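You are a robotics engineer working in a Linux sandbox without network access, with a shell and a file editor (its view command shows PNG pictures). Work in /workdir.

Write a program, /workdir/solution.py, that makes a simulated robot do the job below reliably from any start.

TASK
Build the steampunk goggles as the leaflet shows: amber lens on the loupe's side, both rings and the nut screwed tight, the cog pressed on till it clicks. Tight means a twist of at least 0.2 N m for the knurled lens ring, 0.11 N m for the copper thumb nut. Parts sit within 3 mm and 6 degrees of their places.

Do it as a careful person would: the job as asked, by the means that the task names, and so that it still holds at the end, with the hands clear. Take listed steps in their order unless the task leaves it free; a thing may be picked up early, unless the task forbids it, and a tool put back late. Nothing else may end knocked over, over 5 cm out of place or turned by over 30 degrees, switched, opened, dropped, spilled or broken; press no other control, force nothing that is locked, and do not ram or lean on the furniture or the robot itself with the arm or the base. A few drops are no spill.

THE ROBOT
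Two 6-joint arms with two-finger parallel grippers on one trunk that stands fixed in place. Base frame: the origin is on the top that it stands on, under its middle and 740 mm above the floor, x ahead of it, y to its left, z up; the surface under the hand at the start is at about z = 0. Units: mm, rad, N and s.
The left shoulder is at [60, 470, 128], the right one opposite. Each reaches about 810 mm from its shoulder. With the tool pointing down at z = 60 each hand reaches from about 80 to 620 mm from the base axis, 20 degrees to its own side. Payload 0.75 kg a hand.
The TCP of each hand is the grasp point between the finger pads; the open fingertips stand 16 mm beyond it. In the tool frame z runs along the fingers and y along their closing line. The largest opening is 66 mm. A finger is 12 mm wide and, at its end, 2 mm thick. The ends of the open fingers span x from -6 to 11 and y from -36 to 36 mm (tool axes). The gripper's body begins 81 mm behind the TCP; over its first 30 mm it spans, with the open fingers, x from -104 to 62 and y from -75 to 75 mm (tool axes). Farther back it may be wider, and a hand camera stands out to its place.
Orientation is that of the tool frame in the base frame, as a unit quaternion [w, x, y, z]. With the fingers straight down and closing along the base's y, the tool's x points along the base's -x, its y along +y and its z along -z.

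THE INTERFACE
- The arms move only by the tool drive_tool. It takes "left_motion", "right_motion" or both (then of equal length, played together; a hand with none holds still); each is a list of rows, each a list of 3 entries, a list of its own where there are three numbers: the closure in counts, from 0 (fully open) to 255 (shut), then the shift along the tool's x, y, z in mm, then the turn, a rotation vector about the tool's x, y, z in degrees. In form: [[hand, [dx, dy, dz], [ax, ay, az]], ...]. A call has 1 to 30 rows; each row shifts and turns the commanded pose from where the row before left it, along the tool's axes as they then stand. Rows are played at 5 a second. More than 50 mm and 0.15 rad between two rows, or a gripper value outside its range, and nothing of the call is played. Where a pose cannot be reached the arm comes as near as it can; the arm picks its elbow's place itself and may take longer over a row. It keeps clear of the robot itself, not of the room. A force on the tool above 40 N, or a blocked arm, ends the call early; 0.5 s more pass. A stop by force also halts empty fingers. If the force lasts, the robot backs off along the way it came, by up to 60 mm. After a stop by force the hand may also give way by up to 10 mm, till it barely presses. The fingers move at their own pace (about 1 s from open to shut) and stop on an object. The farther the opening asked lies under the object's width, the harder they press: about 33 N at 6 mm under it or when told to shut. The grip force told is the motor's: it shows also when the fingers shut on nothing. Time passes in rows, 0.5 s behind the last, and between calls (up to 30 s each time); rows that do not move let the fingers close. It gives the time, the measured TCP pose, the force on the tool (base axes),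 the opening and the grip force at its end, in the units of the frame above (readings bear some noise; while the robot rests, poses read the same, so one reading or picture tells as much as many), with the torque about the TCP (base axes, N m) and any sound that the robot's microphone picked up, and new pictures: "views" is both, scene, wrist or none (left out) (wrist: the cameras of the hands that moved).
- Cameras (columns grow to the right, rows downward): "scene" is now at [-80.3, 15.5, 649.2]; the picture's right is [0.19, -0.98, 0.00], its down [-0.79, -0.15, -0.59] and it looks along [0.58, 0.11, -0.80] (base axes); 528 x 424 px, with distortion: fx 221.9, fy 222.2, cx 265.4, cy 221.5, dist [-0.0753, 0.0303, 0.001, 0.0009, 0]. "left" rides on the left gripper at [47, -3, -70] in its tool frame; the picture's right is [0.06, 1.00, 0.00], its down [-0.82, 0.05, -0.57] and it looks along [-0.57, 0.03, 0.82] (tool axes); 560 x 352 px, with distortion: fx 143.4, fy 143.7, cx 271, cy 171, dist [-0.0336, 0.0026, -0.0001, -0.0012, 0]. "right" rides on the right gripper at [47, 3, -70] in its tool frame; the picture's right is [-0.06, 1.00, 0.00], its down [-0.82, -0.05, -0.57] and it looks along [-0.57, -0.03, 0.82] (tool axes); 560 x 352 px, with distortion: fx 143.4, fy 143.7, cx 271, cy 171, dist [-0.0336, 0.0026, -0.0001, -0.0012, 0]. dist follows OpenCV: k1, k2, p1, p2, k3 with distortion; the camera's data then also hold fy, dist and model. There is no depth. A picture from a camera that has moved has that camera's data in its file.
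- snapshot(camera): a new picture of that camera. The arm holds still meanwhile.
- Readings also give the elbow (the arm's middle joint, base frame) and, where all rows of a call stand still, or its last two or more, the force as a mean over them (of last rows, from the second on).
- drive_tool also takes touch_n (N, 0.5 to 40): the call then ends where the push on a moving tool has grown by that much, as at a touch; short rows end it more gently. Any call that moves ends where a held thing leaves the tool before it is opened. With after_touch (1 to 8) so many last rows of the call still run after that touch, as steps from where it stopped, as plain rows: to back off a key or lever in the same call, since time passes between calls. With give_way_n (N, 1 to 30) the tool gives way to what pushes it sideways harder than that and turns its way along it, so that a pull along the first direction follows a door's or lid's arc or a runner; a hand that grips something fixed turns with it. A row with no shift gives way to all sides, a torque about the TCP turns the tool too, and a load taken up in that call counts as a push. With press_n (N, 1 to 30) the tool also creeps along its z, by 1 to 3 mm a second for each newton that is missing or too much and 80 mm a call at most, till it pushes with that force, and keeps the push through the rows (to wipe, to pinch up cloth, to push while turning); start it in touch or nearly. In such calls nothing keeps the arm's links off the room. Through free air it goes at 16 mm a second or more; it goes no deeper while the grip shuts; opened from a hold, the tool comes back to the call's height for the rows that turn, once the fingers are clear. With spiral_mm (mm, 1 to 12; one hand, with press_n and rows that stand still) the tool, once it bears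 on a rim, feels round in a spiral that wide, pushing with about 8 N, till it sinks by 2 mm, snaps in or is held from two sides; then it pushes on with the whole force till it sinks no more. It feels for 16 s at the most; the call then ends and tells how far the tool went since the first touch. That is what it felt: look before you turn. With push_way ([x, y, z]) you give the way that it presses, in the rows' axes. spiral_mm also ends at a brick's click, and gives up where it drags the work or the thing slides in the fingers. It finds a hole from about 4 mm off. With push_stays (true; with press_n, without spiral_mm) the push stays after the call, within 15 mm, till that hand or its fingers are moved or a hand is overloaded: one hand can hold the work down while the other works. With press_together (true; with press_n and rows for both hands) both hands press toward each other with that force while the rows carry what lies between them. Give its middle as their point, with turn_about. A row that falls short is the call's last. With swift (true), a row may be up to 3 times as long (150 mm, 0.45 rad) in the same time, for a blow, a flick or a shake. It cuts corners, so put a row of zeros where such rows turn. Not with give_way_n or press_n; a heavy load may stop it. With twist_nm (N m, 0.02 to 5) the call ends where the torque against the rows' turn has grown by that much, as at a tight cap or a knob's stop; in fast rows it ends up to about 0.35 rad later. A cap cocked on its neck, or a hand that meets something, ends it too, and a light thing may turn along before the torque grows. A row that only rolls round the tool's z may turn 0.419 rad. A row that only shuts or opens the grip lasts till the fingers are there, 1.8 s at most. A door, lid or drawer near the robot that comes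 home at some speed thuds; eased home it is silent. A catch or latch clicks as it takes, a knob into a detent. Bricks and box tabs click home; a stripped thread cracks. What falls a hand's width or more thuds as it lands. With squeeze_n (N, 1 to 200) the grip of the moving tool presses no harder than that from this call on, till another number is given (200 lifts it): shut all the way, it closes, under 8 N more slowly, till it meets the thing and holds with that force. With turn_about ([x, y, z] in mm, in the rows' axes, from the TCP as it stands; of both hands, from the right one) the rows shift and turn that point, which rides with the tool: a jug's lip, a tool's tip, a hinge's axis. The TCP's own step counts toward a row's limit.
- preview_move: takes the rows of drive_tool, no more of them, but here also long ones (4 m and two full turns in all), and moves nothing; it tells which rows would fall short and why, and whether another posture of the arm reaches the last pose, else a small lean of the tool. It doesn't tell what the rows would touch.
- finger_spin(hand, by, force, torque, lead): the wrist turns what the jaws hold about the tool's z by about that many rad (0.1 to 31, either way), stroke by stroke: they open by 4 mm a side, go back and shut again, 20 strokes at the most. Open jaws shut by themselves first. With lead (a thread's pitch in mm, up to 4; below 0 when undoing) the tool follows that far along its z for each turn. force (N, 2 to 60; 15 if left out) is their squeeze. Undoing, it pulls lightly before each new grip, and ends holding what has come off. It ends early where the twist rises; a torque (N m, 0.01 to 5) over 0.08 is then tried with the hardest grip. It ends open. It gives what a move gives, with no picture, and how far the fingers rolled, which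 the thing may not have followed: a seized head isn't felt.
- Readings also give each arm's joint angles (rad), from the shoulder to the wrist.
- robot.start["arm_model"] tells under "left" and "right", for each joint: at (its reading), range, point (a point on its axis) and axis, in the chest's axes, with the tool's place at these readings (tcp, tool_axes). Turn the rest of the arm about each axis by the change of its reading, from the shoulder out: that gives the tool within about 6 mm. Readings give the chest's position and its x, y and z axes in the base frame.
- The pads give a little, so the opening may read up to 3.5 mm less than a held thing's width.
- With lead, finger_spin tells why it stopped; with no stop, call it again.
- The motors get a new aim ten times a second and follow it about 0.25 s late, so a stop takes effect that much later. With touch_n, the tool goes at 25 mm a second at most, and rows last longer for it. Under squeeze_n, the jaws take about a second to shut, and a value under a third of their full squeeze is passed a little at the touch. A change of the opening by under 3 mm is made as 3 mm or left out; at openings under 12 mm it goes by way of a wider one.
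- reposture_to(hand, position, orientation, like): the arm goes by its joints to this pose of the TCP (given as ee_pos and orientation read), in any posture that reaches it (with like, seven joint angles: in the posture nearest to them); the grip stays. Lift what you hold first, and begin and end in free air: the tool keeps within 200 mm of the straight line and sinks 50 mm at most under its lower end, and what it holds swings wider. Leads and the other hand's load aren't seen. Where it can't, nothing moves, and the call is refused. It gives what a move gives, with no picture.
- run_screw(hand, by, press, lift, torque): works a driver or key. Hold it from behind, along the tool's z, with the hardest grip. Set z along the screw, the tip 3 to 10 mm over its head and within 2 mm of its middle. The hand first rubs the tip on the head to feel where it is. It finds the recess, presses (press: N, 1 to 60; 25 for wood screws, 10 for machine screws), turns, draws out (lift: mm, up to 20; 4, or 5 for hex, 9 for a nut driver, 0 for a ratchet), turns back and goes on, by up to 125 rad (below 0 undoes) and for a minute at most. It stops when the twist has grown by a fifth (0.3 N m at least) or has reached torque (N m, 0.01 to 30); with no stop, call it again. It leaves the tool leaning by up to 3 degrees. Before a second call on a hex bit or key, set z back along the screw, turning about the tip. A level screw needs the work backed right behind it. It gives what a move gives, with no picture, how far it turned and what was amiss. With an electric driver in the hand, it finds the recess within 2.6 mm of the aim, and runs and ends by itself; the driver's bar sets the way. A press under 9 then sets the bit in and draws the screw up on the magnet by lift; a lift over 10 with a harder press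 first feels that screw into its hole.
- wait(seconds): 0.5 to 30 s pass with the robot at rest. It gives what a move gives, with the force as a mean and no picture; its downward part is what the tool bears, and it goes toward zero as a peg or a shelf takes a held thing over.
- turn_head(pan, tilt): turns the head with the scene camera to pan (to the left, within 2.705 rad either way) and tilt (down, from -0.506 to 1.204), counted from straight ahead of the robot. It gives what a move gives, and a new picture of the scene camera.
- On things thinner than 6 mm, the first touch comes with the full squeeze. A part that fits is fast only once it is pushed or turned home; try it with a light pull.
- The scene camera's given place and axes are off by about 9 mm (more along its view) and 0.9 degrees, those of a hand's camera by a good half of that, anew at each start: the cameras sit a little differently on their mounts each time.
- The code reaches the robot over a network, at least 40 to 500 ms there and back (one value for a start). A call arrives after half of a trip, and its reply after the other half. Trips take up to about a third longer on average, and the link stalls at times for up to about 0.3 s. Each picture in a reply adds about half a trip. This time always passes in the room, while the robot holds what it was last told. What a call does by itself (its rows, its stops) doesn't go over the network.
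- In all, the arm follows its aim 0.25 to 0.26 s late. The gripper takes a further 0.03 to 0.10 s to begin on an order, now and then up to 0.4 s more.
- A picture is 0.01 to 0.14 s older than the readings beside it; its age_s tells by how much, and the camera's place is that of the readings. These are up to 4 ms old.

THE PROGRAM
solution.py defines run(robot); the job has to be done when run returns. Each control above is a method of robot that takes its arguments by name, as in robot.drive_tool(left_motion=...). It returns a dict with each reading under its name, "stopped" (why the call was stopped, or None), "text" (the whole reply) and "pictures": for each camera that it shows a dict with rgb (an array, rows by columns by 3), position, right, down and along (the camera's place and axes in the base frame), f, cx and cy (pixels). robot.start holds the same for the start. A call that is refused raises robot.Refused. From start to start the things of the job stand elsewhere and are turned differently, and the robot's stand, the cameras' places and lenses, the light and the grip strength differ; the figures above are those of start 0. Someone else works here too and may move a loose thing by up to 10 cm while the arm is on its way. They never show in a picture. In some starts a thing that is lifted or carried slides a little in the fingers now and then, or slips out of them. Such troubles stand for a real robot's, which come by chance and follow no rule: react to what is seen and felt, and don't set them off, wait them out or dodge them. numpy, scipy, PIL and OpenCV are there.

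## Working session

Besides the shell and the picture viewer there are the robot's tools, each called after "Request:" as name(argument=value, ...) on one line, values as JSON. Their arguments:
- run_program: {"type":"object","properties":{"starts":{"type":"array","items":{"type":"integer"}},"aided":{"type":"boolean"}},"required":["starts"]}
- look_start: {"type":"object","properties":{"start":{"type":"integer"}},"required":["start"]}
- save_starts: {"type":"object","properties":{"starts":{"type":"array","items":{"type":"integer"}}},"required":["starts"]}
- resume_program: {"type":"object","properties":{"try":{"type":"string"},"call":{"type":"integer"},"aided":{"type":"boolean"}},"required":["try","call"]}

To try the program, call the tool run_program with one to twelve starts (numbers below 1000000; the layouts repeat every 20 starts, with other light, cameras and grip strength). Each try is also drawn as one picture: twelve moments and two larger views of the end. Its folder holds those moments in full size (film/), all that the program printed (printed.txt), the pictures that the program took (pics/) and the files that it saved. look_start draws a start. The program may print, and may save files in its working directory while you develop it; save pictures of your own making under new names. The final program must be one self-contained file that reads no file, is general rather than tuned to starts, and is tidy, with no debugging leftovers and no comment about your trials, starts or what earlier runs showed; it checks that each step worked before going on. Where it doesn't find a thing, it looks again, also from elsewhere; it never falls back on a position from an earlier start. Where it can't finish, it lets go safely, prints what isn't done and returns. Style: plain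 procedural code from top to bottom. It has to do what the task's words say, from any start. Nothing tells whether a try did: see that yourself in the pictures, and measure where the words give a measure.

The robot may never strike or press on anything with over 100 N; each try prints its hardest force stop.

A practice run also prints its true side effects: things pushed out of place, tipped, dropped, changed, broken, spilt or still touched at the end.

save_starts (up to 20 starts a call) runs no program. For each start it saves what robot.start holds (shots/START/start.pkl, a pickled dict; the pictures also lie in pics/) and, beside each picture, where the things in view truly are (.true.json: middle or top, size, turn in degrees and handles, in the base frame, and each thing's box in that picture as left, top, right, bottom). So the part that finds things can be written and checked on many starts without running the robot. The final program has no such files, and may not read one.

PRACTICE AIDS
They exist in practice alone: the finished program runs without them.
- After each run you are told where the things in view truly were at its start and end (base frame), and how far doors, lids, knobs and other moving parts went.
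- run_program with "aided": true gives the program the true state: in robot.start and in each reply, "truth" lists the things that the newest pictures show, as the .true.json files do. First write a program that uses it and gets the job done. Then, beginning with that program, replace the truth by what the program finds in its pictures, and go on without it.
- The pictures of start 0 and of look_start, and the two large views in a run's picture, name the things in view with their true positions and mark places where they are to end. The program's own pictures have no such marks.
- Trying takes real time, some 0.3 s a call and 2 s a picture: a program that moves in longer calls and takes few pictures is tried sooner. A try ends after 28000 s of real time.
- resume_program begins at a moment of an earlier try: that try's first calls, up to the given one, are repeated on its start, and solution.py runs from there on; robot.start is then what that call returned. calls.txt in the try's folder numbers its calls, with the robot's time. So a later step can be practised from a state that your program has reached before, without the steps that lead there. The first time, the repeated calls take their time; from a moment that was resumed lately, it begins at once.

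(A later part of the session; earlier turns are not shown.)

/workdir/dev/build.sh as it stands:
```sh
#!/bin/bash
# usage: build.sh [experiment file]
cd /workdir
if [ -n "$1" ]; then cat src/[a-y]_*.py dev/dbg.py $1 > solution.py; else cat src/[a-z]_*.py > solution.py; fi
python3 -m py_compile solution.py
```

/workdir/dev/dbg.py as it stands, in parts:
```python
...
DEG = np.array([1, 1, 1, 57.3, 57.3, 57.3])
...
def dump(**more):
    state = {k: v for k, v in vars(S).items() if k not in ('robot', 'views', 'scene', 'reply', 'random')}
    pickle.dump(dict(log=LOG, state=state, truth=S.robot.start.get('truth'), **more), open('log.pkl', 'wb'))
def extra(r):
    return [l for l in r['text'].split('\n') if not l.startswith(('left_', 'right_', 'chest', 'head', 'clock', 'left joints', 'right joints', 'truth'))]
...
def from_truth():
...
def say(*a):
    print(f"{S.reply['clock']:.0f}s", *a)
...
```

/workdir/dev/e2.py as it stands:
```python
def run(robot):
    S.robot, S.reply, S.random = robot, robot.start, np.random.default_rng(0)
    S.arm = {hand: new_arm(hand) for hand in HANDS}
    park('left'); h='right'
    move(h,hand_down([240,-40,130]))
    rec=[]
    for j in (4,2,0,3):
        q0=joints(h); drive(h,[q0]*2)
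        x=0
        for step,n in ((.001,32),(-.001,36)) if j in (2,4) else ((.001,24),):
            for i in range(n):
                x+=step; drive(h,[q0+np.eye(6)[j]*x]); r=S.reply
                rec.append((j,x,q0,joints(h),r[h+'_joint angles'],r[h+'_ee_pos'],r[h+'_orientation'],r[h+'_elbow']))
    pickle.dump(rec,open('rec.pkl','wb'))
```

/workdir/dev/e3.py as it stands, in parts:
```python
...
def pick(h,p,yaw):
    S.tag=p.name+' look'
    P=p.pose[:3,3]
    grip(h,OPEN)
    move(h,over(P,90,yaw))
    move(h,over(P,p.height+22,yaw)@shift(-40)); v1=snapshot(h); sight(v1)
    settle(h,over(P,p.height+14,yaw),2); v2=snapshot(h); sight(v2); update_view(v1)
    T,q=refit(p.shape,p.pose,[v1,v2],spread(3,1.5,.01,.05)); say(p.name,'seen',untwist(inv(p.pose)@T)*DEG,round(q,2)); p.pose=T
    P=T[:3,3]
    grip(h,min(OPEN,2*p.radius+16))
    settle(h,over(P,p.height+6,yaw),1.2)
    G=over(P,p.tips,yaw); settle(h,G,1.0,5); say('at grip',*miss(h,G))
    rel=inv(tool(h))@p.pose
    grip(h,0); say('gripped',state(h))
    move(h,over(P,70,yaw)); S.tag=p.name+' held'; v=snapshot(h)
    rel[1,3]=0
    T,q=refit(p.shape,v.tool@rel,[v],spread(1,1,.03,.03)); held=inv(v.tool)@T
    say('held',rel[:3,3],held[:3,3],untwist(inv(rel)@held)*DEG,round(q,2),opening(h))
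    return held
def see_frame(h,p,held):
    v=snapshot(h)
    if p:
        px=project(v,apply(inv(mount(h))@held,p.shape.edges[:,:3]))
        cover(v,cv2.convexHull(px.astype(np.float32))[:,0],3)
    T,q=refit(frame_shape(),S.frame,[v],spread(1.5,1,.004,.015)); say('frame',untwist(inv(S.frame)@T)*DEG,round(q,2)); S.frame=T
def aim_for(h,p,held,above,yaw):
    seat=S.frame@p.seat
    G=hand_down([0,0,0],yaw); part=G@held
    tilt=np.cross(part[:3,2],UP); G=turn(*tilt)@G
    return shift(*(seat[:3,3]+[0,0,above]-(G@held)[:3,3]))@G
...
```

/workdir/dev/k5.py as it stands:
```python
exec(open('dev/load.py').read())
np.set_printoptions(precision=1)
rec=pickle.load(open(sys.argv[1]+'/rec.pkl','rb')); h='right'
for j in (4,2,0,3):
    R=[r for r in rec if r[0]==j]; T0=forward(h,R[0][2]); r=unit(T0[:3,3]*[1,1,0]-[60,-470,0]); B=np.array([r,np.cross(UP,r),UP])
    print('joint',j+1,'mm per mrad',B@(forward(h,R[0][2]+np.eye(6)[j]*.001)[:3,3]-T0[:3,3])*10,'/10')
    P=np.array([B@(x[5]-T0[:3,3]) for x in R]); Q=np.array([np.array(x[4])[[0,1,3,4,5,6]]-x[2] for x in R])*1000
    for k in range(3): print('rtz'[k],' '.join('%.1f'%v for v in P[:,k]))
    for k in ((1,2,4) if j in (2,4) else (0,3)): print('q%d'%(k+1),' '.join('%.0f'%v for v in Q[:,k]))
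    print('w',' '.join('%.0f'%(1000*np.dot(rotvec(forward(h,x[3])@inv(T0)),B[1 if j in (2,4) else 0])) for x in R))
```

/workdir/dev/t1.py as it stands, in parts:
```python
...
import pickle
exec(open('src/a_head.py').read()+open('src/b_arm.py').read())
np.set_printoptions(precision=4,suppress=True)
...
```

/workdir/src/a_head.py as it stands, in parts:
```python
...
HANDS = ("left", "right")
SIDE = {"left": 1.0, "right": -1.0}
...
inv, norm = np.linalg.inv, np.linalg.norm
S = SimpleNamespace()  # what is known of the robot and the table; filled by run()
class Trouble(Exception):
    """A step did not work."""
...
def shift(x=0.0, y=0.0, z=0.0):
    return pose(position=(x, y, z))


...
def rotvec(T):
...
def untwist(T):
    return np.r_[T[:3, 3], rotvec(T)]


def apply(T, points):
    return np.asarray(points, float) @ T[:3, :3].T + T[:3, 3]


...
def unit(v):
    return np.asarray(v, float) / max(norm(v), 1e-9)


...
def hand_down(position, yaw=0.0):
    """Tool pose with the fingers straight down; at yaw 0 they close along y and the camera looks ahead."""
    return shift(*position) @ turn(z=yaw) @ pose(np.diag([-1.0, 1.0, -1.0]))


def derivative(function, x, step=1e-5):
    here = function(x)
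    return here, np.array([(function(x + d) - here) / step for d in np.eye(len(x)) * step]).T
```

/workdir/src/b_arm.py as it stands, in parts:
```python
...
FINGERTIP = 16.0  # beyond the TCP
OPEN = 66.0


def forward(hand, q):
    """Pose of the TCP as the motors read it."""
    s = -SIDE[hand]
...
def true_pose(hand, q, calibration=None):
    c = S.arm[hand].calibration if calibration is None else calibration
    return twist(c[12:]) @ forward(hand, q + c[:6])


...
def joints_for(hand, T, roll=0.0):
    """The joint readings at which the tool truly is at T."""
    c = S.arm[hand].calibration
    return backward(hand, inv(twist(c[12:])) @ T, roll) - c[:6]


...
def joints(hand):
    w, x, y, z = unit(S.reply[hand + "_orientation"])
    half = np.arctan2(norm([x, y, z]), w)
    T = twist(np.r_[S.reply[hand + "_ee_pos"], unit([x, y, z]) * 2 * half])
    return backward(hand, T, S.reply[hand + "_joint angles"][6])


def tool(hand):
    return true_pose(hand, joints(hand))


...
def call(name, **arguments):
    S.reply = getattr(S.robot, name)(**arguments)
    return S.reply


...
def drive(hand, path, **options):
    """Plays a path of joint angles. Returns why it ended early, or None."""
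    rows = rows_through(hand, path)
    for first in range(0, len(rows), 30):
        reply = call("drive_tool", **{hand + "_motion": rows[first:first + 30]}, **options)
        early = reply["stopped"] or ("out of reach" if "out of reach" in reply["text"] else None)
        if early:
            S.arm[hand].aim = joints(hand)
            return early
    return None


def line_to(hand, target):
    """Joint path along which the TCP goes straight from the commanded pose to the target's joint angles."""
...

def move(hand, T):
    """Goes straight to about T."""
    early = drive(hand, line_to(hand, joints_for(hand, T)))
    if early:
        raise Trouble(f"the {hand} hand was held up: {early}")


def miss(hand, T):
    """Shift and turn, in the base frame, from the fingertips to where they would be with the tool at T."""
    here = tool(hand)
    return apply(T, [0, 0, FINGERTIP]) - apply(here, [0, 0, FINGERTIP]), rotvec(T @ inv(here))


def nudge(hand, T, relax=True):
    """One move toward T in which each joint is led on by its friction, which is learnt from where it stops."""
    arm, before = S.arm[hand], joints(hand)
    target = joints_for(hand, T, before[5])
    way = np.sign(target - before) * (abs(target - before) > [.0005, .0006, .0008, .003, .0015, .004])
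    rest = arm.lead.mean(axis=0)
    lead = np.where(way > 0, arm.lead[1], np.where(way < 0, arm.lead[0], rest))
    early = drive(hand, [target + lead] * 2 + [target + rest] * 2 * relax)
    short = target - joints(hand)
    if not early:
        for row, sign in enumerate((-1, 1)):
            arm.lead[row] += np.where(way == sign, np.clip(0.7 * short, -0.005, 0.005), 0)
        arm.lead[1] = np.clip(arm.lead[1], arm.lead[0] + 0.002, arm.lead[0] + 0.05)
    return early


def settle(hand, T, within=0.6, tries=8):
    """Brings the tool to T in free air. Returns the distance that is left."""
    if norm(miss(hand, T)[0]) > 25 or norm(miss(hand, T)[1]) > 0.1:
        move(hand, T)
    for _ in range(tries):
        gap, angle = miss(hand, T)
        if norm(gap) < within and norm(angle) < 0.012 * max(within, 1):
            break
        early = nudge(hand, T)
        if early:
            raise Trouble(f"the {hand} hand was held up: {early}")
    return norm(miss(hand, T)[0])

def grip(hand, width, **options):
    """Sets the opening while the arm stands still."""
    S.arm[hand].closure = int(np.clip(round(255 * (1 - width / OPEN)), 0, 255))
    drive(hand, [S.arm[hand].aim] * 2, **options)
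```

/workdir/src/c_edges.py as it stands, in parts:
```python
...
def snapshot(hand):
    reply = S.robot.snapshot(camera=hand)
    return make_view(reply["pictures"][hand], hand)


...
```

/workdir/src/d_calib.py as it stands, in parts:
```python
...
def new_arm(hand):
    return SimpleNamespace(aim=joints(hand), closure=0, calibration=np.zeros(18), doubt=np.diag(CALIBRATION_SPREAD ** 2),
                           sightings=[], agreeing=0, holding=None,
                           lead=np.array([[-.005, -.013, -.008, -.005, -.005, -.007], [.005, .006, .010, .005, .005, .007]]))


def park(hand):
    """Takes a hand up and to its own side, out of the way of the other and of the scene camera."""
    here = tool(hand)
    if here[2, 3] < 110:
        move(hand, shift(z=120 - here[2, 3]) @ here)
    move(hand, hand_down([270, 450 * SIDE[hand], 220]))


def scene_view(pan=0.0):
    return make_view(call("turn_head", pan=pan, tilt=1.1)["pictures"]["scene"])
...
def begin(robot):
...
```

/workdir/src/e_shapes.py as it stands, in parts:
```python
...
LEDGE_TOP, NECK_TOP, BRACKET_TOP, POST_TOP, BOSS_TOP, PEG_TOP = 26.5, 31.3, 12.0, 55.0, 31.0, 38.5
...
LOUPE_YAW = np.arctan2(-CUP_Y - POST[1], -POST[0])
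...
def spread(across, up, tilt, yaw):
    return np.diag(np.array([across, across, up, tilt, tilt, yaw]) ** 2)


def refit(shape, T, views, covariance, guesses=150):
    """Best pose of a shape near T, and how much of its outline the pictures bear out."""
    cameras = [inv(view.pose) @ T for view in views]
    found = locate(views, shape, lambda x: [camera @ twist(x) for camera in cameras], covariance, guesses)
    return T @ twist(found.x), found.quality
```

```bash
cd /workdir && python3 dev/k5.py runs/009_start2
```

```text
joint 5 mm per mrad [-2. -0. -0.] /10
r -0.8 -0.8 -0.8 -0.8 -0.8 -0.9 -0.9 -1.0 -1.1 -1.7 -1.6 -1.9 -2.0 -2.0 -2.1 -3.1 -3.2 -3.2 -3.3 -3.3 -3.4 -4.5 -4.5 -4.5 -4.5 -4.6 -4.6 -6.2 -6.2 -6.2 -6.2 -6.2 -6.3 -6.3 -6.3 -6.3 -6.3 -6.3 -5.2 -5.2 -5.2 -5.2 -5.2 -5.1 -5.3 -5.2 -5.2 -2.6 -3.5 -3.5 -3.4 -3.2 -3.2 -3.1 -3.1 -2.5 -1.5 -1.5 -1.5 -1.2 -1.2 -1.2 -1.1 -1.1 -1.1 -1.0 0.5 1.1
t 0.2 0.2 0.2 0.2 0.2 0.1 0.1 0.1 0.1 0.1 -0.0 -0.1 -0.1 -0.1 -0.1 -0.1 -0.2 -0.2 -0.2 -0.2 -0.1 -0.2 -0.2 -0.2 -0.2 -0.2 -0.2 -0.1 -0.2 -0.2 -0.2 -0.2 -0.2 -0.2 -0.2 -0.2 -0.2 -0.2 -0.7 -0.7 -0.7 -0.7 -0.7 -0.7 -0.6 -0.6 -0.6 -0.6 -0.5 -0.5 -0.5 -0.2 -0.2 -0.1 -0.1 -0.3 -0.6 -0.6 -0.6 -0.3 -0.3 -0.3 -0.3 -0.3 -0.2 -0.3 -0.8 -0.3
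z -1.1 -1.1 -1.1 -1.1 -1.1 -1.2 -1.2 -1.3 -1.3 -1.0 -1.0 -1.0 -1.0 -1.0 -1.0 -1.3 -1.3 -1.3 -1.3 -1.3 -1.4 -1.2 -1.1 -1.1 -1.1 -1.1 -1.1 -1.1 -1.1 -1.1 -1.1 -1.1 -1.1 -1.1 -1.1 -1.1 -1.0 -1.0 -1.0 -1.0 -1.1 -1.1 -1.1 -1.0 -1.0 -0.9 -0.8 -0.9 -1.0 -1.0 -1.0 -0.9 -0.9 -0.9 -0.9 -0.3 -0.4 -0.4 -0.4 -0.4 -0.3 -0.3 -0.3 -0.2 0.0 0.1 -0.2 -0.1
q2 1 1 1 1 1 1 1 1 1 1 1 1 1 1 1 1 1 1 1 1 1 1 1 1 1 1 -1 -1 -1 -1 -1 -1 -1 -1 -1 -1 -1 -1 -1 -1 -1 -1 -1 -1 -1 -1 -1 -1 -1 -1 -1 -1 -1 -1 -1 -1 -1 -1 -1 -1 -1 -1 1 1 1 1 1 1
q3 -0 -0 -0 -0 -0 -0 -0 -0 -0 2 2 2 2 2 2 2 2 2 2 2 2 4 2 2 2 4 4 4 4 4 4 4 4 4 4 4 4 4 4 4 4 4 4 4 4 4 4 4 4 4 2 2 2 2 2 -0 -0 -0 -0 -0 -0 -0 -0 -0 -0 -2 -2 -2
q5 4 4 4 4 4 4 4 4 4 7 7 9 9 9 9 14 14 14 14 14 14 21 21 21 21 21 21 28 28 26 26 26 26 26 26 26 28 28 23 21 21 21 21 21 23 23 23 9 14 14 14 12 12 12 12 12 7 7 7 7 7 7 7 7 7 7 0 -3
w 6 6 6 6 6 6 6 6 6 11 11 13 13 13 13 15 17 17 17 17 17 24 24 24 24 24 24 30 30 30 30 30 30 30 30 30 30 30 27 27 27 27 27 27 27 27 27 14 16 16 16 16 16 16 16 14 9 8 8 7 7 7 7 6 6 6 0 -3
joint 3 mm per mrad [-2.5 -0.  -3. ] /10
r -0.0 -0.3 -0.3 -0.3 -0.2 -0.2 -0.5 -0.6 -0.8 -0.7 -0.8 -2.9 -2.9 -2.9 -2.5 -2.5 -2.4 -2.6 -2.6 -2.9 -3.4 -3.7 -3.8 -4.1 -4.2 -5.7 -5.7 -5.7 -5.5 -5.0 -5.1 -5.3 -5.4 -5.5 -5.7 -5.7 -5.8 -6.3 -6.2 -6.4 -6.3 -6.1 -6.6 -6.7 -6.6 -3.5 -3.5 -3.5 -4.1 -4.1 -4.0 -4.1 -4.0 -3.7 -3.5 -3.0 -3.0 -3.0 -1.8 -1.7 -1.5 -1.5 -1.4 -1.8 -1.5 -1.4 -1.3 -0.9
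t -0.0 -0.0 -0.0 -0.0 0.0 0.0 -0.1 -0.1 -0.1 -0.1 -0.1 -0.5 -0.6 -0.6 -0.5 -0.5 -0.5 -0.5 -0.5 -0.5 -0.4 -0.6 -0.7 -0.6 -0.5 -0.9 -0.9 -0.9 -0.9 -0.8 -0.8 -0.8 -0.8 -0.8 -0.8 -0.8 -0.7 -0.7 -0.7 -0.7 -0.6 -0.6 -0.4 -0.3 -0.3 -0.6 -0.3 -0.3 -0.3 -0.3 -0.3 -0.2 -0.2 -0.2 -0.1 -0.5 -0.5 -0.5 0.2 0.4 -0.1 -0.1 -0.1 0.1 0.1 -0.0 -0.0 -0.0
z -0.1 -0.2 -0.2 -0.3 -0.3 -0.5 -0.6 -1.6 -1.6 -1.7 -1.8 -2.0 -2.0 -2.0 -2.1 -2.2 -2.7 -2.9 -3.1 -4.5 -4.9 -6.0 -6.0 -6.5 -6.8 -6.8 -6.9 -7.0 -7.0 -7.1 -7.6 -7.8 -7.9 -8.0 -8.1 -8.1 -8.1 -8.1 -8.0 -8.0 -7.9 -7.8 -7.4 -7.0 -6.9 -5.8 -5.8 -5.8 -5.7 -5.6 -5.5 -4.9 -4.7 -4.3 -4.2 -3.4 -3.4 -3.3 -3.2 -3.2 -3.1 -2.8 -2.7 -2.3 -1.8 -1.7 -1.6 -0.3
q2 -0 -0 -0 -0 -0 -0 -0 -0 -0 -0 -0 -0 -0 -0 -0 -0 -0 -0 -0 -0 -0 -0 -0 -0 -0 -0 -0 -0 -0 -0 -0 -0 -0 -0 -0 -0 -0 -0 -0 2 2 2 2 2 2 2 2 2 2 2 2 2 2 2 2 2 2 2 2 2 2 2 2 2 2 2 2 2
q3 -0 2 2 2 2 2 2 6 6 6 6 7 7 6 6 7 9 9 9 14 16 20 20 21 21 23 23 23 23 23 25 25 27 27 27 27 27 27 27 25 25 25 23 21 21 18 18 18 16 16 16 14 14 11 11 7 7 7 7 7 7 6 6 4 2 2 2 -3
q5 0 0 0 0 0 0 0 -4 -2 -2 -4 5 5 7 3 3 1 1 1 -2 -4 -5 -5 -7 -7 1 1 1 0 -4 -4 -5 -5 -5 -4 -4 -4 0 0 1 1 1 3 7 7 -2 -2 -2 1 1 1 3 3 7 7 5 5 7 1 0 0 1 1 3 5 5 5 8
w -0 3 3 3 3 3 3 3 4 4 4 12 12 12 9 9 12 12 12 12 14 14 14 14 14 24 24 24 22 19 20 20 22 22 22 22 22 26 26 28 28 28 28 30 28 16 16 16 18 18 18 18 18 18 18 15 15 16 10 9 8 8 8 10 10 8 8 8
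joint 1 mm per mrad [-0.   4.7  0. ] /10
r -0.9 -0.9 -0.8 -0.8 -0.9 -0.8 -0.7 -0.6 -0.1 0.0 0.0 0.1 0.4 -0.2 -0.2 -0.2 -0.2 -0.1 -0.1 -0.0 1.0 1.0 0.9 0.8
t -0.2 -0.2 -0.1 -0.1 -0.0 0.0 0.1 0.6 0.7 0.8 0.8 0.9 2.0 3.5 3.7 3.8 4.3 5.8 5.8 6.0 6.3 6.4 6.5 6.5
z 0.1 0.1 0.2 0.2 0.3 0.3 0.4 0.4 0.4 0.5 0.5 0.5 0.6 0.5 0.5 0.5 0.3 0.5 0.5 0.5 0.4 0.3 0.3 0.3
q1 -0 -0 -0 -0 -0 -0 -0 -0 2 2 2 2 4 7 7 7 9 14 14 14 16 16 16 16
q4 -0 -0 -0 -0 -0 -0 -0 2 2 2 2 2 2 2 2 2 2 -4 -5 -5 -4 -4 -4 -4
w -2 -2 -2 -2 -2 -2 -2 1 -0 -0 -0 -0 1 -0 -1 -1 -1 -5 -5 -5 -3 -3 -3 -4
joint 4 mm per mrad [-0.  2. -0.] /10
r -0.8 -0.8 -0.7 -0.1 -0.0 0.9 0.9 0.9 0.9 0.9 0.9 0.9 0.9 1.0 0.5 0.6 0.7 0.8 0.8 0.8 0.9 0.8 0.9 0.9
t 0.2 0.1 0.1 0.1 0.1 0.6 0.6 0.6 0.6 0.6 0.6 0.7 2.4 2.5 2.5 2.5 2.5 2.6 2.6 2.6 2.6 4.6 4.6 4.6
z 0.0 0.1 0.2 0.6 0.7 0.5 0.5 0.4 0.4 0.4 0.3 0.3 0.5 0.5 0.5 0.5 0.6 0.6 0.6 0.6 0.6 0.5 0.5 0.4
q1 0 0 0 0 0 0 0 0 0 0 0 0 0 0 0 0 0 0 0 0 0 0 0 0
q4 -0 -0 -0 -0 -0 2 2 2 2 2 2 2 12 12 12 12 12 12 12 12 12 23 23 23
w 0 1 1 0 0 3 3 3 3 3 3 3 11 11 11 11 11 11 11 11 11 19 20 20
```

```bash
cd /workdir && sed -i 's/x+=step; drive(h,\[q0+np.eye(6)\[j\]\*x\])/x+=step; q=q0+np.eye(6)[j]*x; drive(h,[q+np.eye(6)[5]*.03,q,q])/; s/((.001,32),(-.001,36))/((.001,24),(-.001,28))/; s/((.001,24),)/((.001,16),(-.001,20))/' dev/e2.py && dev/build.sh dev/e2.py
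```

```text
(no output)
```

Request:
run_program(starts=[2], aided=true)

```text
start 2: the program ran to its end; ended at 241 s after 182 calls; force stops 0; side effects: none; picture: runs/010_start2/film.png
truly, at the start (base frame, mm): goggle frame middle [220.0, 25.0, 38.0], turned -90.0 degrees; green goggle lens middle [371.0, -33.0, 5.0], turned -80.0 degrees; amber goggle lens middle [154.0, 209.0, 14.0], turned -122.0 degrees; black loupe spacer middle [283.0, -33.0, 22.0], turned -137.0 degrees; swing loupe middle [181.0, -205.0, 13.0], turned -88.0 degrees; knurled lens ring middle [308.0, 256.0, 16.0], turned 18.0 degrees; knurled lens ring middle [170.0, 290.0, 16.0], turned -90.0 degrees; copper thumb nut middle [338.0, -208.0, 7.0], turned 179.0 degrees; silver brow cog middle [128.0, -192.0, 16.0], turned 21.0 degrees; goggles leaflet middle [524.0, 38.0, 133.0], turned -88.0 degrees; goggles project board middle [220.0, 25.0, 11.0], turned -90.0 degrees
truly, at the end (base frame, mm): goggle frame middle [220.0, 25.0, 38.0], turned -90.0 degrees; green goggle lens middle [371.0, -33.0, 5.0], turned -80.0 degrees; amber goggle lens middle [154.0, 209.0, 14.0], turned -122.0 degrees; black loupe spacer middle [283.0, -33.0, 22.0], turned -137.0 degrees; swing loupe middle [181.0, -205.0, 13.0], turned -88.0 degrees; knurled lens ring middle [308.0, 256.0, 16.0], turned 18.0 degrees; knurled lens ring middle [170.0, 290.0, 16.0], turned -90.0 degrees; copper thumb nut middle [338.0, -208.0, 7.0], turned 179.0 degrees; silver brow cog middle [128.0, -192.0, 16.0], turned 21.0 degrees; goggles project board middle [220.0, 25.0, 11.0], turned -90.0 degrees; goggles leaflet middle [524.0, 38.0, 133.0], turned -88.0 degrees; art brush middle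 [532.0, 690.0, 125.0], turned -176.0 degrees; art brush middle [525.0, 699.0, 126.0], turned -162.0 degrees; tall glass middle [546.0, 704.0, 75.0], turned 90.0 degrees
```

```bash
cd /workdir && python3 dev/k5.py runs/010_start2
```

```text
joint 5 mm per mrad [-2. -0. -0.] /10
r -1.2 -0.7 0.1 -1.0 -0.8 -1.6 -2.0 -0.8 -2.4 -1.9 -2.1 -2.7 -2.0 -3.5 -2.5 -2.7 -3.3 -3.8 -3.7 -5.0 -3.8 -4.7 -6.4 -6.2 -6.4 -5.2 -5.5 -6.0 -3.7 -3.7 -4.0 -3.5 -3.5 -3.1 -4.0 -3.6 -3.4 -2.5 -3.3 -2.0 -2.3 -2.5 -1.8 -1.5 -0.2 -0.6 -0.7 -1.0 0.2 0.5 0.5 0.6
t -0.1 0.2 -0.4 0.0 -1.1 -0.7 -0.1 0.1 0.1 -0.7 -0.8 -0.2 0.4 -0.6 -0.4 -0.1 -0.4 -0.2 -0.7 -0.4 -0.7 -0.0 -0.8 -0.9 -0.3 -0.3 -0.9 -0.0 0.3 -0.3 0.2 -0.1 -0.4 0.3 -0.2 -0.4 -0.1 0.2 0.2 -0.4 0.0 -0.5 -0.6 -0.1 -0.2 -0.4 0.2 -0.2 -0.6 -0.1 -0.6 -0.3
z -0.8 -0.8 -0.6 -0.6 -0.6 -0.7 -0.7 -0.4 -0.7 -0.8 -0.8 -0.9 -1.2 -1.2 -1.1 -1.1 -1.4 -1.7 -1.7 -1.8 -1.9 -1.8 -1.7 -1.6 -1.5 -1.3 -1.3 -1.2 -1.4 -1.4 -1.4 -1.4 -1.8 -1.7 -1.7 -1.7 -1.6 -1.4 -1.2 -1.4 -1.1 -0.7 -0.8 -0.8 -0.6 -0.5 -0.1 -0.1 0.2 0.2 0.2 0.2
q2 1 1 1 1 3 1 3 3 3 3 1 1 1 1 1 1 1 1 1 1 1 1 1 1 1 1 1 1 1 1 1 1 -1 -1 -1 -1 -1 -1 -1 -1 -1 -1 -1 1 1 1 1 1 1 1 1 1
q3 -0 -1 -1 -0 -1 -1 -1 -1 -1 -0 -0 -0 2 2 2 2 4 4 4 6 6 6 6 6 6 4 4 4 4 6 6 6 6 6 6 6 6 6 4 4 4 2 2 2 2 2 -0 -0 -0 -0 -0 -0
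q5 6 4 1 6 4 10 11 6 15 10 11 15 10 15 10 10 13 13 13 18 13 18 25 24 25 22 24 27 13 11 13 10 10 10 13 11 11 8 11 4 6 10 6 4 -1 1 4 6 -1 -3 -3 -3
w 6 4 1 6 5 9 13 6 15 12 12 16 12 17 14 14 16 17 18 23 18 23 31 30 32 25 28 32 18 16 17 16 16 15 18 16 15 13 17 7 11 12 7 6 1 1 4 6 -1 -3 -3 -3
joint 3 mm per mrad [-2.5 -0.  -3. ] /10
r -0.4 -0.2 -0.9 -0.7 -0.3 -0.6 -0.8 -0.8 -1.0 -1.1 -1.7 -1.9 -2.0 -2.2 -2.2 -2.6 -2.9 -2.8 -3.1 -3.2 -3.5 -3.7 -4.0 -4.1 -4.6 -5.3 -4.0 -4.2 -4.3 -3.9 -4.2 -3.6 -3.4 -4.5 -4.3 -4.5 -3.0 -2.7 -3.3 -3.4 -2.0 -2.2 -2.7 -1.7 -2.3 -2.0 -1.6 -1.4 0.1 0.6 -0.7 0.1
t -1.1 -0.8 -0.9 -0.6 -0.2 -0.3 -0.2 -0.1 -0.2 -0.2 -0.2 -0.2 -0.3 -0.3 -0.3 -0.3 -0.3 -0.2 -0.2 -0.2 -0.2 -0.2 -0.2 -0.0 0.0 -0.2 -0.3 0.1 -0.4 0.3 -0.4 -0.2 0.3 -0.3 -0.2 -0.6 0.0 -0.3 0.0 -0.1 0.0 -0.0 -0.6 -0.4 -0.3 -0.3 -0.3 -0.0 0.2 0.2 -0.2 -0.7
z -0.1 -0.1 -0.3 -0.3 -0.8 -0.8 -1.0 -1.1 -1.3 -1.5 -1.8 -2.1 -3.1 -3.2 -3.3 -3.8 -4.3 -4.4 -4.6 -4.8 -5.1 -5.4 -5.6 -5.9 -6.0 -5.9 -5.9 -5.9 -5.5 -5.6 -5.5 -5.5 -5.6 -5.3 -5.2 -5.0 -5.0 -4.9 -4.8 -3.9 -4.1 -4.0 -3.6 -3.2 -3.0 -2.1 -2.0 -1.3 -0.9 -0.9 -0.2 -0.3
q2 1 1 1 1 1 1 1 1 1 1 1 1 1 1 1 1 1 1 1 1 1 1 1 1 1 3 3 3 3 3 3 3 3 3 3 3 3 3 3 3 3 3 3 3 3 3 3 3 3 3 3 3
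q3 -0 -0 -0 -1 -0 -0 -0 -0 2 2 4 4 7 9 9 9 11 13 13 14 14 16 16 16 16 16 16 16 14 14 14 14 14 14 14 13 13 13 13 9 9 9 9 6 6 2 2 -0 -1 -1 -3 -3
q5 2 2 6 6 2 2 4 4 4 4 4 4 -0 -0 -0 -0 -0 -0 -0 -0 -0 -0 -0 -0 2 6 -0 -0 4 2 2 -0 -0 6 6 7 -0 -1 2 6 -1 -0 2 -0 4 7 6 9 -0 -1 7 6
w 2 3 6 6 4 4 6 6 6 6 8 8 8 10 10 12 13 14 14 16 16 17 17 19 21 23 18 19 20 18 18 18 17 21 21 22 14 14 16 16 10 12 13 7 12 12 10 12 3 -0 6 5
joint 1 mm per mrad [-0.   4.7  0. ] /10
r -0.9 0.1 -0.8 -0.7 -0.9 -0.1 -0.6 -0.5 -0.6 0.3 -0.4 -0.0 -0.6 0.7 -0.7 -0.3 -0.0 0.8 0.4 0.8 0.4 1.3 0.8 1.2 -0.5 0.0 -0.5 -0.5 0.1 1.6 0.7 0.8 -0.4 -0.2 0.8 0.2
t -0.4 -0.4 -0.6 -0.2 0.4 0.1 0.3 0.7 1.1 1.0 1.5 2.1 2.6 2.7 3.3 3.7 4.1 4.3 4.3 4.8 3.3 3.7 3.7 4.1 4.1 3.8 4.0 3.8 3.8 2.9 2.9 2.2 1.8 1.1 0.8 0.4
z 0.3 0.3 0.2 0.2 0.3 0.5 0.5 0.6 0.4 0.4 0.6 0.6 0.4 0.3 0.6 0.6 0.7 0.7 0.7 0.6 0.6 -0.0 -0.0 -0.1 0.2 0.2 0.2 0.3 0.2 0.3 0.1 0.1 0.3 -0.0 0.1 -0.2
q1 0 0 0 0 0 0 2 2 2 2 4 4 5 5 7 7 9 9 9 9 9 9 9 9 9 9 9 9 7 7 7 5 4 4 0 0
q4 -1 -2 -2 -1 1 -1 -1 -1 1 -1 -1 1 1 -1 -1 1 1 -1 -1 1 -4 -2 -2 -1 -1 -2 -1 -1 1 -2 -2 1 1 -2 3 1
w -2 -2 -2 -2 0 -2 -2 -2 0 -2 -1 0 -2 -1 -2 1 1 -1 -0 -0 -4 -3 -4 -1 -0 -2 -0 -2 2 -3 -3 0 -0 -2 0 1
joint 4 mm per mrad [-0.  2. -0.] /10
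r -0.1 -0.2 -0.2 -0.8 -0.7 -0.7 0.3 -0.8 0.1 0.2 -0.3 -0.1 -0.4 -0.4 -0.1 1.4 0.3 0.8 1.6 1.1 0.1 1.1 0.4 0.6 0.2 0.4 0.3 -0.9 -0.4 -0.2 -0.5 -0.9 -0.0 -0.3 -0.1 0.1
t 0.5 0.0 0.3 0.8 1.0 1.3 1.6 1.6 1.8 2.3 2.4 2.2 2.4 2.8 3.2 2.9 2.8 2.5 2.3 2.3 2.1 1.9 1.9 1.2 1.5 1.0 0.6 0.3 0.2 0.4 0.3 -0.2 -0.0 -0.7 -0.7 -0.8
z -0.0 -0.0 -0.0 0.3 0.3 0.3 0.2 0.1 0.2 0.2 0.3 0.3 0.4 0.4 0.2 0.4 0.3 0.2 0.1 -0.0 0.1 0.2 0.1 0.2 0.2 -0.2 -1.6 -1.5 -1.3 -1.3 -1.2 -1.3 -1.2 -1.2 -1.0 -0.9
q1 -0 -0 -0 -0 -0 -0 -0 -0 -0 -0 -0 -0 -0 -0 -0 -0 -0 -0 -0 -0 -0 -0 -0 -0 -0 -0 -0 -0 -0 -0 -0 -0 -0 -0 -0 -0
q4 4 -0 2 4 5 7 9 9 9 10 12 12 12 14 16 14 14 12 10 10 10 9 9 5 7 5 2 2 -0 2 2 -0 -0 -3 -3 -5
w 0 0 2 3 3 5 7 7 9 11 12 10 12 14 14 13 15 11 10 10 10 8 8 4 6 3 0 1 0 1 0 -1 -1 -4 -5 -4
```

```bash
cd /workdir && cat > dev/e2.py <<'E'
from scipy.spatial.transform import Rotation
def exact(h,q):
    T=forward(h,q); x,y,z,w=Rotation.from_matrix(T[:3,:3]).as_quat()
    r=call('reposture_to',hand=h,position=T[:3,3].tolist(),orientation=[w,x,y,z],like=np.insert(q,2,0).tolist()); S.arm[h].aim=q.copy(); return r
def run(robot):
    S.robot, S.reply, S.random = robot, robot.start, np.random.default_rng(0)
    S.arm = {hand: new_arm(hand) for hand in HANDS}
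    park('left'); h='right'
    move(h,hand_down([240,-40,130]))
    rec=[]
    for j in (4,2,0,3):
        q0=joints(h); say(extra(exact(h,q0)))
        x=0
        for step,n in ((.001,16),(-.001,20)):
            for i in range(n):
                x+=step; r=exact(h,q0+np.eye(6)[j]*x)
                rec.append((j,x,q0,joints(h),r[h+'_joint angles'],r[h+'_ee_pos'],r[h+'_orientation'],r[h+'_elbow']))
    pickle.dump(rec,open('rec.pkl','wb'))
E
dev/build.sh dev/e2.py
```

```text
(no output)
```

Request:
run_program(starts=[2], aided=true)

```text
start 2: the program ran to its end; ended at 140 s after 150 calls; force stops 0; side effects: none; picture: runs/011_start2/film.png
truly, at the start (base frame, mm): goggle frame middle [220.0, 25.0, 38.0], turned -90.0 degrees; green goggle lens middle [371.0, -33.0, 5.0], turned -80.0 degrees; amber goggle lens middle [154.0, 209.0, 14.0], turned -122.0 degrees; black loupe spacer middle [283.0, -33.0, 22.0], turned -137.0 degrees; swing loupe middle [181.0, -205.0, 13.0], turned -88.0 degrees; knurled lens ring middle [308.0, 256.0, 16.0], turned 18.0 degrees; knurled lens ring middle [170.0, 290.0, 16.0], turned -90.0 degrees; copper thumb nut middle [338.0, -208.0, 7.0], turned 179.0 degrees; silver brow cog middle [128.0, -192.0, 16.0], turned 21.0 degrees; goggles leaflet middle [524.0, 38.0, 133.0], turned -88.0 degrees; goggles project board middle [220.0, 25.0, 11.0], turned -90.0 degrees
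truly, at the end (base frame, mm): goggle frame middle [220.0, 25.0, 38.0], turned -90.0 degrees; green goggle lens middle [371.0, -33.0, 5.0], turned -80.0 degrees; amber goggle lens middle [154.0, 209.0, 14.0], turned -122.0 degrees; black loupe spacer middle [283.0, -33.0, 22.0], turned -137.0 degrees; swing loupe middle [181.0, -205.0, 13.0], turned -88.0 degrees; knurled lens ring middle [308.0, 256.0, 16.0], turned 18.0 degrees; knurled lens ring middle [170.0, 290.0, 16.0], turned -90.0 degrees; copper thumb nut middle [338.0, -208.0, 7.0], turned 179.0 degrees; silver brow cog middle [128.0, -192.0, 16.0], turned 21.0 degrees; goggles project board middle [220.0, 25.0, 11.0], turned -90.0 degrees; goggles leaflet middle [524.0, 38.0, 133.0], turned -88.0 degrees; art brush middle [532.0, 690.0, 125.0], turned -176.0 degrees; art brush middle [525.0, 699.0, 126.0], turned -162.0 degrees; tall glass middle [546.0, 704.0, 75.0], turned 90.0 degrees
5s []
39s []
73s []
107s []
```

```bash
cd /workdir && python3 dev/k5.py runs/011_start2
```

```text
joint 5 mm per mrad [-2. -0. -0.] /10
r -1.2 -1.2 -1.3 -1.3 -2.2 -2.3 -2.4 -3.5 -4.0 -4.0 -4.0 -4.0 -4.0 -4.8 -4.9 -4.8 -4.8 -4.9 -4.8 -4.8 -4.8 -4.8 -5.0 -4.9 -2.4 -2.5 -2.6 -2.6 -2.6 -2.6 -2.6 -2.9 -2.8 -2.8 -2.7 -1.3
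t 0.2 0.2 0.2 -0.0 0.0 0.0 0.1 -0.1 -0.3 -0.3 -0.3 -0.3 -0.3 0.7 0.8 0.7 0.7 0.6 0.7 0.6 0.6 0.6 0.5 0.5 0.3 0.2 0.2 0.3 0.3 0.3 0.3 0.3 0.2 0.2 0.2 -0.5
z -5.6 -5.7 -5.9 -5.6 -7.2 -7.3 -7.5 -7.5 -7.5 -7.5 -7.5 -7.6 -7.6 -7.8 -7.8 -7.9 -8.0 -8.0 -8.0 -8.1 -8.1 -8.1 -8.2 -8.2 -8.3 -8.4 -8.5 -8.6 -8.6 -8.7 -8.7 -8.7 -8.6 -8.6 -8.5 -8.6
q2 8 8 10 10 10 10 10 10 10 10 10 10 10 10 10 10 10 10 12 12 12 12 12 12 12 12 12 12 12 12 12 12 13 13 13 13
q3 4 4 4 5 9 9 11 11 11 11 11 11 11 11 11 11 11 11 11 9 9 9 9 9 9 9 9 11 11 11 9 9 9 9 9 9
q5 0 0 0 0 0 0 0 5 9 9 9 9 9 12 12 12 12 12 12 12 12 12 14 14 2 2 2 2 2 2 2 4 4 4 4 -3
w 14 14 15 15 20 20 20 25 30 29 30 30 30 33 34 34 34 34 34 34 34 34 34 34 22 25 25 25 25 25 25 27 27 27 27 17
joint 3 mm per mrad [-2.5 -0.  -2.9] /10
r -0.7 -0.8 -2.1 -2.2 -1.7 -1.8 -2.6 -2.7 -2.7 -3.4 -3.5 -3.9 -4.0 -4.2 -5.4 -5.5 -5.6 -5.6 -5.6 -6.4 -6.3 -6.5 -6.4 -6.4 -6.3 -5.3 -4.9 -4.9 -4.8 -3.4 -3.4 -3.4 -3.5 -3.5 -3.4 -3.4
t 0.2 0.2 0.2 0.1 0.2 0.2 0.7 0.6 0.6 0.6 0.6 0.1 0.0 0.1 0.2 0.2 0.1 0.1 0.2 -0.0 0.0 0.0 0.1 0.1 0.2 0.1 0.4 0.4 0.3 -0.0 -0.0 -0.0 -0.1 -0.1 -0.0 -0.0
z -4.1 -4.3 -6.5 -6.7 -7.0 -7.2 -7.4 -7.6 -7.8 -8.5 -8.7 -9.3 -9.5 -9.6 -12.0 -12.1 -12.3 -12.3 -12.4 -12.4 -12.3 -12.3 -12.2 -11.6 -11.5 -10.0 -10.1 -10.0 -9.9 -9.7 -9.7 -9.7 -9.4 -9.3 -9.2 -9.1
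q2 8 8 8 10 10 10 10 10 10 10 10 10 10 10 10 10 10 10 12 12 12 12 12 12 12 12 12 12 12 12 12 14 14 14 14 14
q3 2 2 9 9 10 10 10 10 12 14 14 16 16 17 24 24 26 26 26 26 24 24 24 23 23 16 16 16 14 14 14 14 14 12 12 12
q5 2 2 -0 -0 -3 -3 -0 -0 -0 -0 -0 -0 -0 -0 -3 -3 -3 -3 -3 -0 -0 2 2 3 3 7 5 5 5 -0 -0 -0 2 2 2 3
w 13 13 17 17 16 16 18 20 20 22 22 26 26 26 30 30 30 30 30 35 35 37 37 39 37 34 31 31 31 25 25 25 27 27 27 27
joint 1 mm per mrad [-0.   4.6  0. ] /10
r -0.9 -1.3 -1.4 -1.5 -1.6 -1.4 -1.5 -1.1 -1.2 -1.2 -1.4 -1.5 -2.4 -2.4 -2.4 -2.5 -2.5 -2.5 -2.5 -2.4 -2.4 -2.4 -2.4 -2.4 -2.5 -2.5 -2.5 -2.3 -2.4 -2.2 -2.2 -2.4 -2.4 -2.4 -2.5 -2.5
t -0.4 -0.2 -0.2 -0.1 -0.1 0.0 0.1 0.1 0.9 1.0 2.2 2.3 3.9 4.0 4.1 5.2 5.4 5.4 5.4 5.5 5.5 5.5 5.4 5.4 5.4 5.4 5.3 5.1 5.1 3.7 3.6 2.9 2.7 2.6 1.8 1.7
z -4.5 -4.5 -4.7 -4.9 -5.0 -5.5 -5.6 -6.0 -6.5 -6.7 -6.8 -6.9 -6.9 -6.9 -7.0 -7.1 -7.2 -7.2 -7.3 -7.4 -7.4 -7.4 -7.5 -7.6 -7.6 -7.6 -7.6 -7.5 -7.5 -7.8 -7.8 -7.8 -7.9 -7.9 -7.8 -7.8
q1 -1 -1 -1 -1 -1 -1 -1 -1 3 3 5 5 10 10 10 12 12 12 12 13 13 13 13 13 13 12 12 12 12 10 10 8 8 8 5 5
q4 1 1 1 1 1 1 1 1 1 1 1 1 -1 -1 -1 -1 -1 -1 -1 -1 -1 -1 -1 -1 -1 -1 -1 -1 -1 -1 -1 -1 -1 -1 -1 -1
w -0 1 1 1 1 1 1 1 1 1 1 1 -1 -1 -1 -1 -1 -1 -1 -1 -1 -2 -2 -2 -2 -2 -2 -2 -2 -2 -2 -2 -2 -2 -3 -3
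joint 4 mm per mrad [-0.  2. -0.] /10
r -0.9 -1.0 -1.4 -1.4 -1.5 -1.5 -1.3 -1.4 -1.4 -1.4 -1.8 -1.8 -1.8 -1.9 -2.0 -2.0 -2.0 -2.1 -2.2 -2.3 -2.3 -2.3 -2.3 -2.3 -1.3 -1.3 -1.4 -1.5 -1.7 -2.0 -2.1 -2.8 -2.8 -2.8 -2.7 -2.7
t -0.2 -0.2 -0.1 -0.0 -0.1 0.0 1.3 1.3 1.3 1.3 1.1 1.1 2.4 2.5 2.4 2.4 2.5 2.5 2.6 2.5 2.5 2.5 2.5 2.5 1.3 1.4 1.3 1.3 1.4 1.2 1.2 -0.8 -0.8 -0.8 -0.7 -0.7
z -4.4 -4.6 -4.9 -5.1 -5.3 -5.4 -5.6 -5.8 -5.9 -6.1 -6.2 -6.4 -6.6 -6.7 -6.8 -6.9 -7.0 -7.1 -7.1 -7.1 -7.2 -7.3 -7.4 -7.5 -7.4 -7.6 -7.7 -7.8 -7.9 -8.1 -8.2 -8.3 -8.3 -8.3 -8.4 -8.4
q1 -0 -0 -0 -0 -0 -0 -0 -0 -0 -0 -0 -0 -0 -0 -0 -0 -0 -0 -0 -0 -0 -0 -0 -0 -0 -0 -0 -0 -0 -0 -0 -0 -0 -0 -0 -0
q4 2 2 2 2 2 2 7 7 7 7 7 7 14 14 14 14 14 14 14 14 14 14 14 14 9 9 9 9 9 9 9 -2 -2 -2 -2 -2
w -0 -0 -0 -1 1 1 7 7 7 7 6 6 13 13 13 13 13 12 12 12 12 12 12 14 7 7 7 8 8 8 8 -2 -2 -2 -2 -2
```

```bash
cd /workdir && python3 - <<'E'
import re
s=open('src/b_arm.py').read()
a=s.index('def move(hand, T):'); b=s.index('def grip(')
s=s[:a]+'''def move(hand, T):
    """Goes straight to about T."""
    arm, before = S.arm[hand], joints(hand)
    target = joints_for(hand, T)
    early = drive(hand, line_to(hand, target + friction_lead(arm, np.sign(target - before))))
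    if early:
        raise Trouble(f"the {hand} hand was held up: {early}")


def anchor(hand):
    """Makes the commanded pose known exactly, by giving it once in absolute terms. For free air only."""
    arm = S.arm[hand]
    q = joints(hand) + friction_lead(arm, np.zeros(6))
    T = forward(hand, q)
    half = rotvec(T) / 2
    call("reposture_to", hand=hand, position=T[:3, 3].tolist(), like=np.insert(q, 2, 0).tolist(),
         orientation=[float(np.cos(norm(half)))] + (unit(half) * np.sin(norm(half))).tolist())
    arm.aim, arm.adrift = q, False


def friction_lead(arm, way):
    """How far the command has to lie beyond each joint to move it in the given direction, or to let it rest."""
    return np.where(way > 0, arm.lead[1], np.where(way < 0, arm.lead[0], arm.lead.mean(axis=0)))


def miss(hand, T):
    """Shift and turn, in the base frame, from the fingertips to where they would be with the tool at T."""
    here = tool(hand)
    return apply(T, [0, 0, FINGERTIP]) - apply(here, [0, 0, FINGERTIP]), rotvec(T @ inv(here))


def steer(hand, T, push=0.0, free=True, **options):
    """One servo step toward T, pushing down with some newtons.

    The stiff joints are led on by their friction, which is learnt in free air; the wrist makes up for what they
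    are too sticky to do. A small roll and back keeps the robot from passing over a tiny step.
    """
    arm, before = S.arm[hand], joints(hand)
    target = joints_for(hand, T, before[5])
    way = np.sign(target - before) * (abs(target - before) > STICKING)
    if push:
        way[1] = 1
    expected = np.where((way != 0) | WRIST, target, before)
    tip, J = derivative(lambda q: apply(true_pose(hand, q), [0, 0, FINGERTIP]), expected)
    expected[WRIST] += np.linalg.lstsq(J[:, WRIST], apply(T, [0, 0, FINGERTIP]) - tip, rcond=None)[0]
    load = np.array([0, push, max(push - 3, 0), 0, 0, 0]) * -J[2] / 1000
    command = expected + friction_lead(arm, way * ~WRIST) + load / STIFFNESS
    early = drive(hand, [command + [0, 0, 0, 0, 0, 0.03], command, command], **options)
    if free and not early:
        short = 0.4 * np.clip(expected - joints(hand), -0.008, 0.008)
        arm.lead += np.array([(way < 0) | WRIST, (way > 0) | WRIST]) * short
        arm.lead[1] = np.clip(arm.lead[1], arm.lead[0], arm.lead[0] + 0.04)
    return early


def settle(hand, T, across=1.0, up=1.5, tries=10):
    """Brings the tool to T in free air. Tells whether it got within the tolerances."""
    if norm(miss(hand, T)[0]) > 12 or norm(miss(hand, T)[1]) > 0.1:
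        move(hand, T)
    for _ in range(tries):
        gap, angle = miss(hand, T)
        if norm(gap[:2]) < across and abs(gap[2]) < up and norm(angle) < 0.025:
            return True
        early = steer(hand, T)
        if early:
            raise Trouble(f"the {hand} hand was held up: {early}")
    return False


def lower(hand, T, limit, step=1.5):
    """Goes straight down to T step by step, pushing with up to limit N where it is held up. Gives the height left."""
    push, left = 0.0, -miss(hand, T)[0][2]
    for _ in range(80):
        if left < 0.4 or push > limit:
            break
        if steer(hand, shift(z=max(left - step, 0)) @ T, push, free=False):
            break
        sunk = left + miss(hand, T)[0][2]
        left -= sunk
        push = push + 1 + 0.3 * push if sunk < 0.35 else max(push - 0.7 * sunk, 0)
    return left


'''+s[b:]
s=s.replace('''OPEN = 66.0
''','''OPEN = 66.0
WRIST = np.array([False, False, False, True, True, False])
STICKING = np.array([0.002, 0.0012, 0.003, 0, 0, 0.005])  # smaller steps than these are not asked of the joints
STIFFNESS = np.array([43.0, 265.0, 227.0, 10.0, 37.0, 10.0])  # N m / rad
''')
s=s.replace("S.arm[hand].aim = joints(hand)\n            return early","S.arm[hand].aim, S.arm[hand].adrift = joints(hand), True\n            return early")
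open('src/b_arm.py','w').write(s)
s=open('src/d_calib.py').read()
s=s.replace("holding=None,","holding=None, adrift=True,").replace("[[-.005, -.013, -.008, -.005, -.005, -.007], [.005, .006, .010, .005, .005, .007]]","[[-.005, -.025, -.009, 0, 0, -.007], [.006, -.003, .001, 0, 0, .007]]")
s=s.replace("    move(hand, hand_down([270, 450 * SIDE[hand], 220]))\n","    move(hand, hand_down([270, 450 * SIDE[hand], 220]))\n    if S.arm[hand].adrift:\n        anchor(hand)\n")
open('src/d_calib.py','w').write(s)
s=open('dev/e3.py').read()
s=s[:s.index('def run(')].replace("settle(h,G,1.0,5)","settle(h,G,1.2,.8,6)")
open('dev/lib3.py','w').write(s)
E
cat dev/lib3.py > dev/e4.py; cat >> dev/e4.py <<'E'
def run(robot):
    begin(robot); from_truth()
    h='right'; p=S.parts['spacer']; held=pick(h,p,.9); yaw=np.pi/2+LOUPE_YAW-np.pi/2-1.57
    yaw=.48+0.0
    S.tag='place'
    move(h,aim_for(h,p,held,70,yaw)@shift(-35)); see_frame(h,p,held)
    settle(h,aim_for(h,p,held,52,yaw)@shift(-14),1.5); see_frame(h,p,held)
    print(S.arm[h].lead*1000)
    for off in ((0,0),(0,0),(.7,0),(-.7,0),(0,.7),(0,-.7),(1.4,0),(-1.4,0),(0,1.4),(0,-1.4),(2.1,0),(0,2.1)):
        G=shift(*off)@aim_for(h,p,held,POST_TOP-BRACKET_TOP,yaw)
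        t0=S.reply['clock']; ok=settle(h,shift(z=2)@G,.45,.8,15); m=miss(h,G)[0]; t1=S.reply['clock']
        left=lower(h,shift(z=-5)@G,4)
        say(off,ok,round(t1-t0),m,'left',round(left,1),miss(h,G)[0]-[*off,0],np.array(S.reply[h+'_ft_force']))
        v=snapshot(h); T,q=refit(p.shape,v.tool@held,[v],spread(.5,.5,.02,.01)); print('   slid',untwist(inv(held)@inv(v.tool)@T)*DEG,round(q,2))
        settle(h,shift(z=8)@G,1.5,2,4); see_frame(h,p,held)
    print(S.arm[h].lead*1000)
    G=aim_for(h,p,held,0,yaw); settle(h,shift(z=45)@G,.45,.8,15); left=lower(h,shift(z=-3)@G,4,2.5); say('left',left,miss(h,G)[0])
    if left<6:
        G=tool(h)
        for f in (0,3,6,10,15,20,25):
            steer(h,G,f,False); say(f,miss(h,G)[0],miss(h,G)[1]*1000,np.array(S.reply[h+'_ft_force']))
        steer(h,G,0,False); grip(h,24); move(h,shift(z=60)@G); snapshot(h)
    dump()
E
dev/build.sh dev/e4.py
```

```text
(no output)
```

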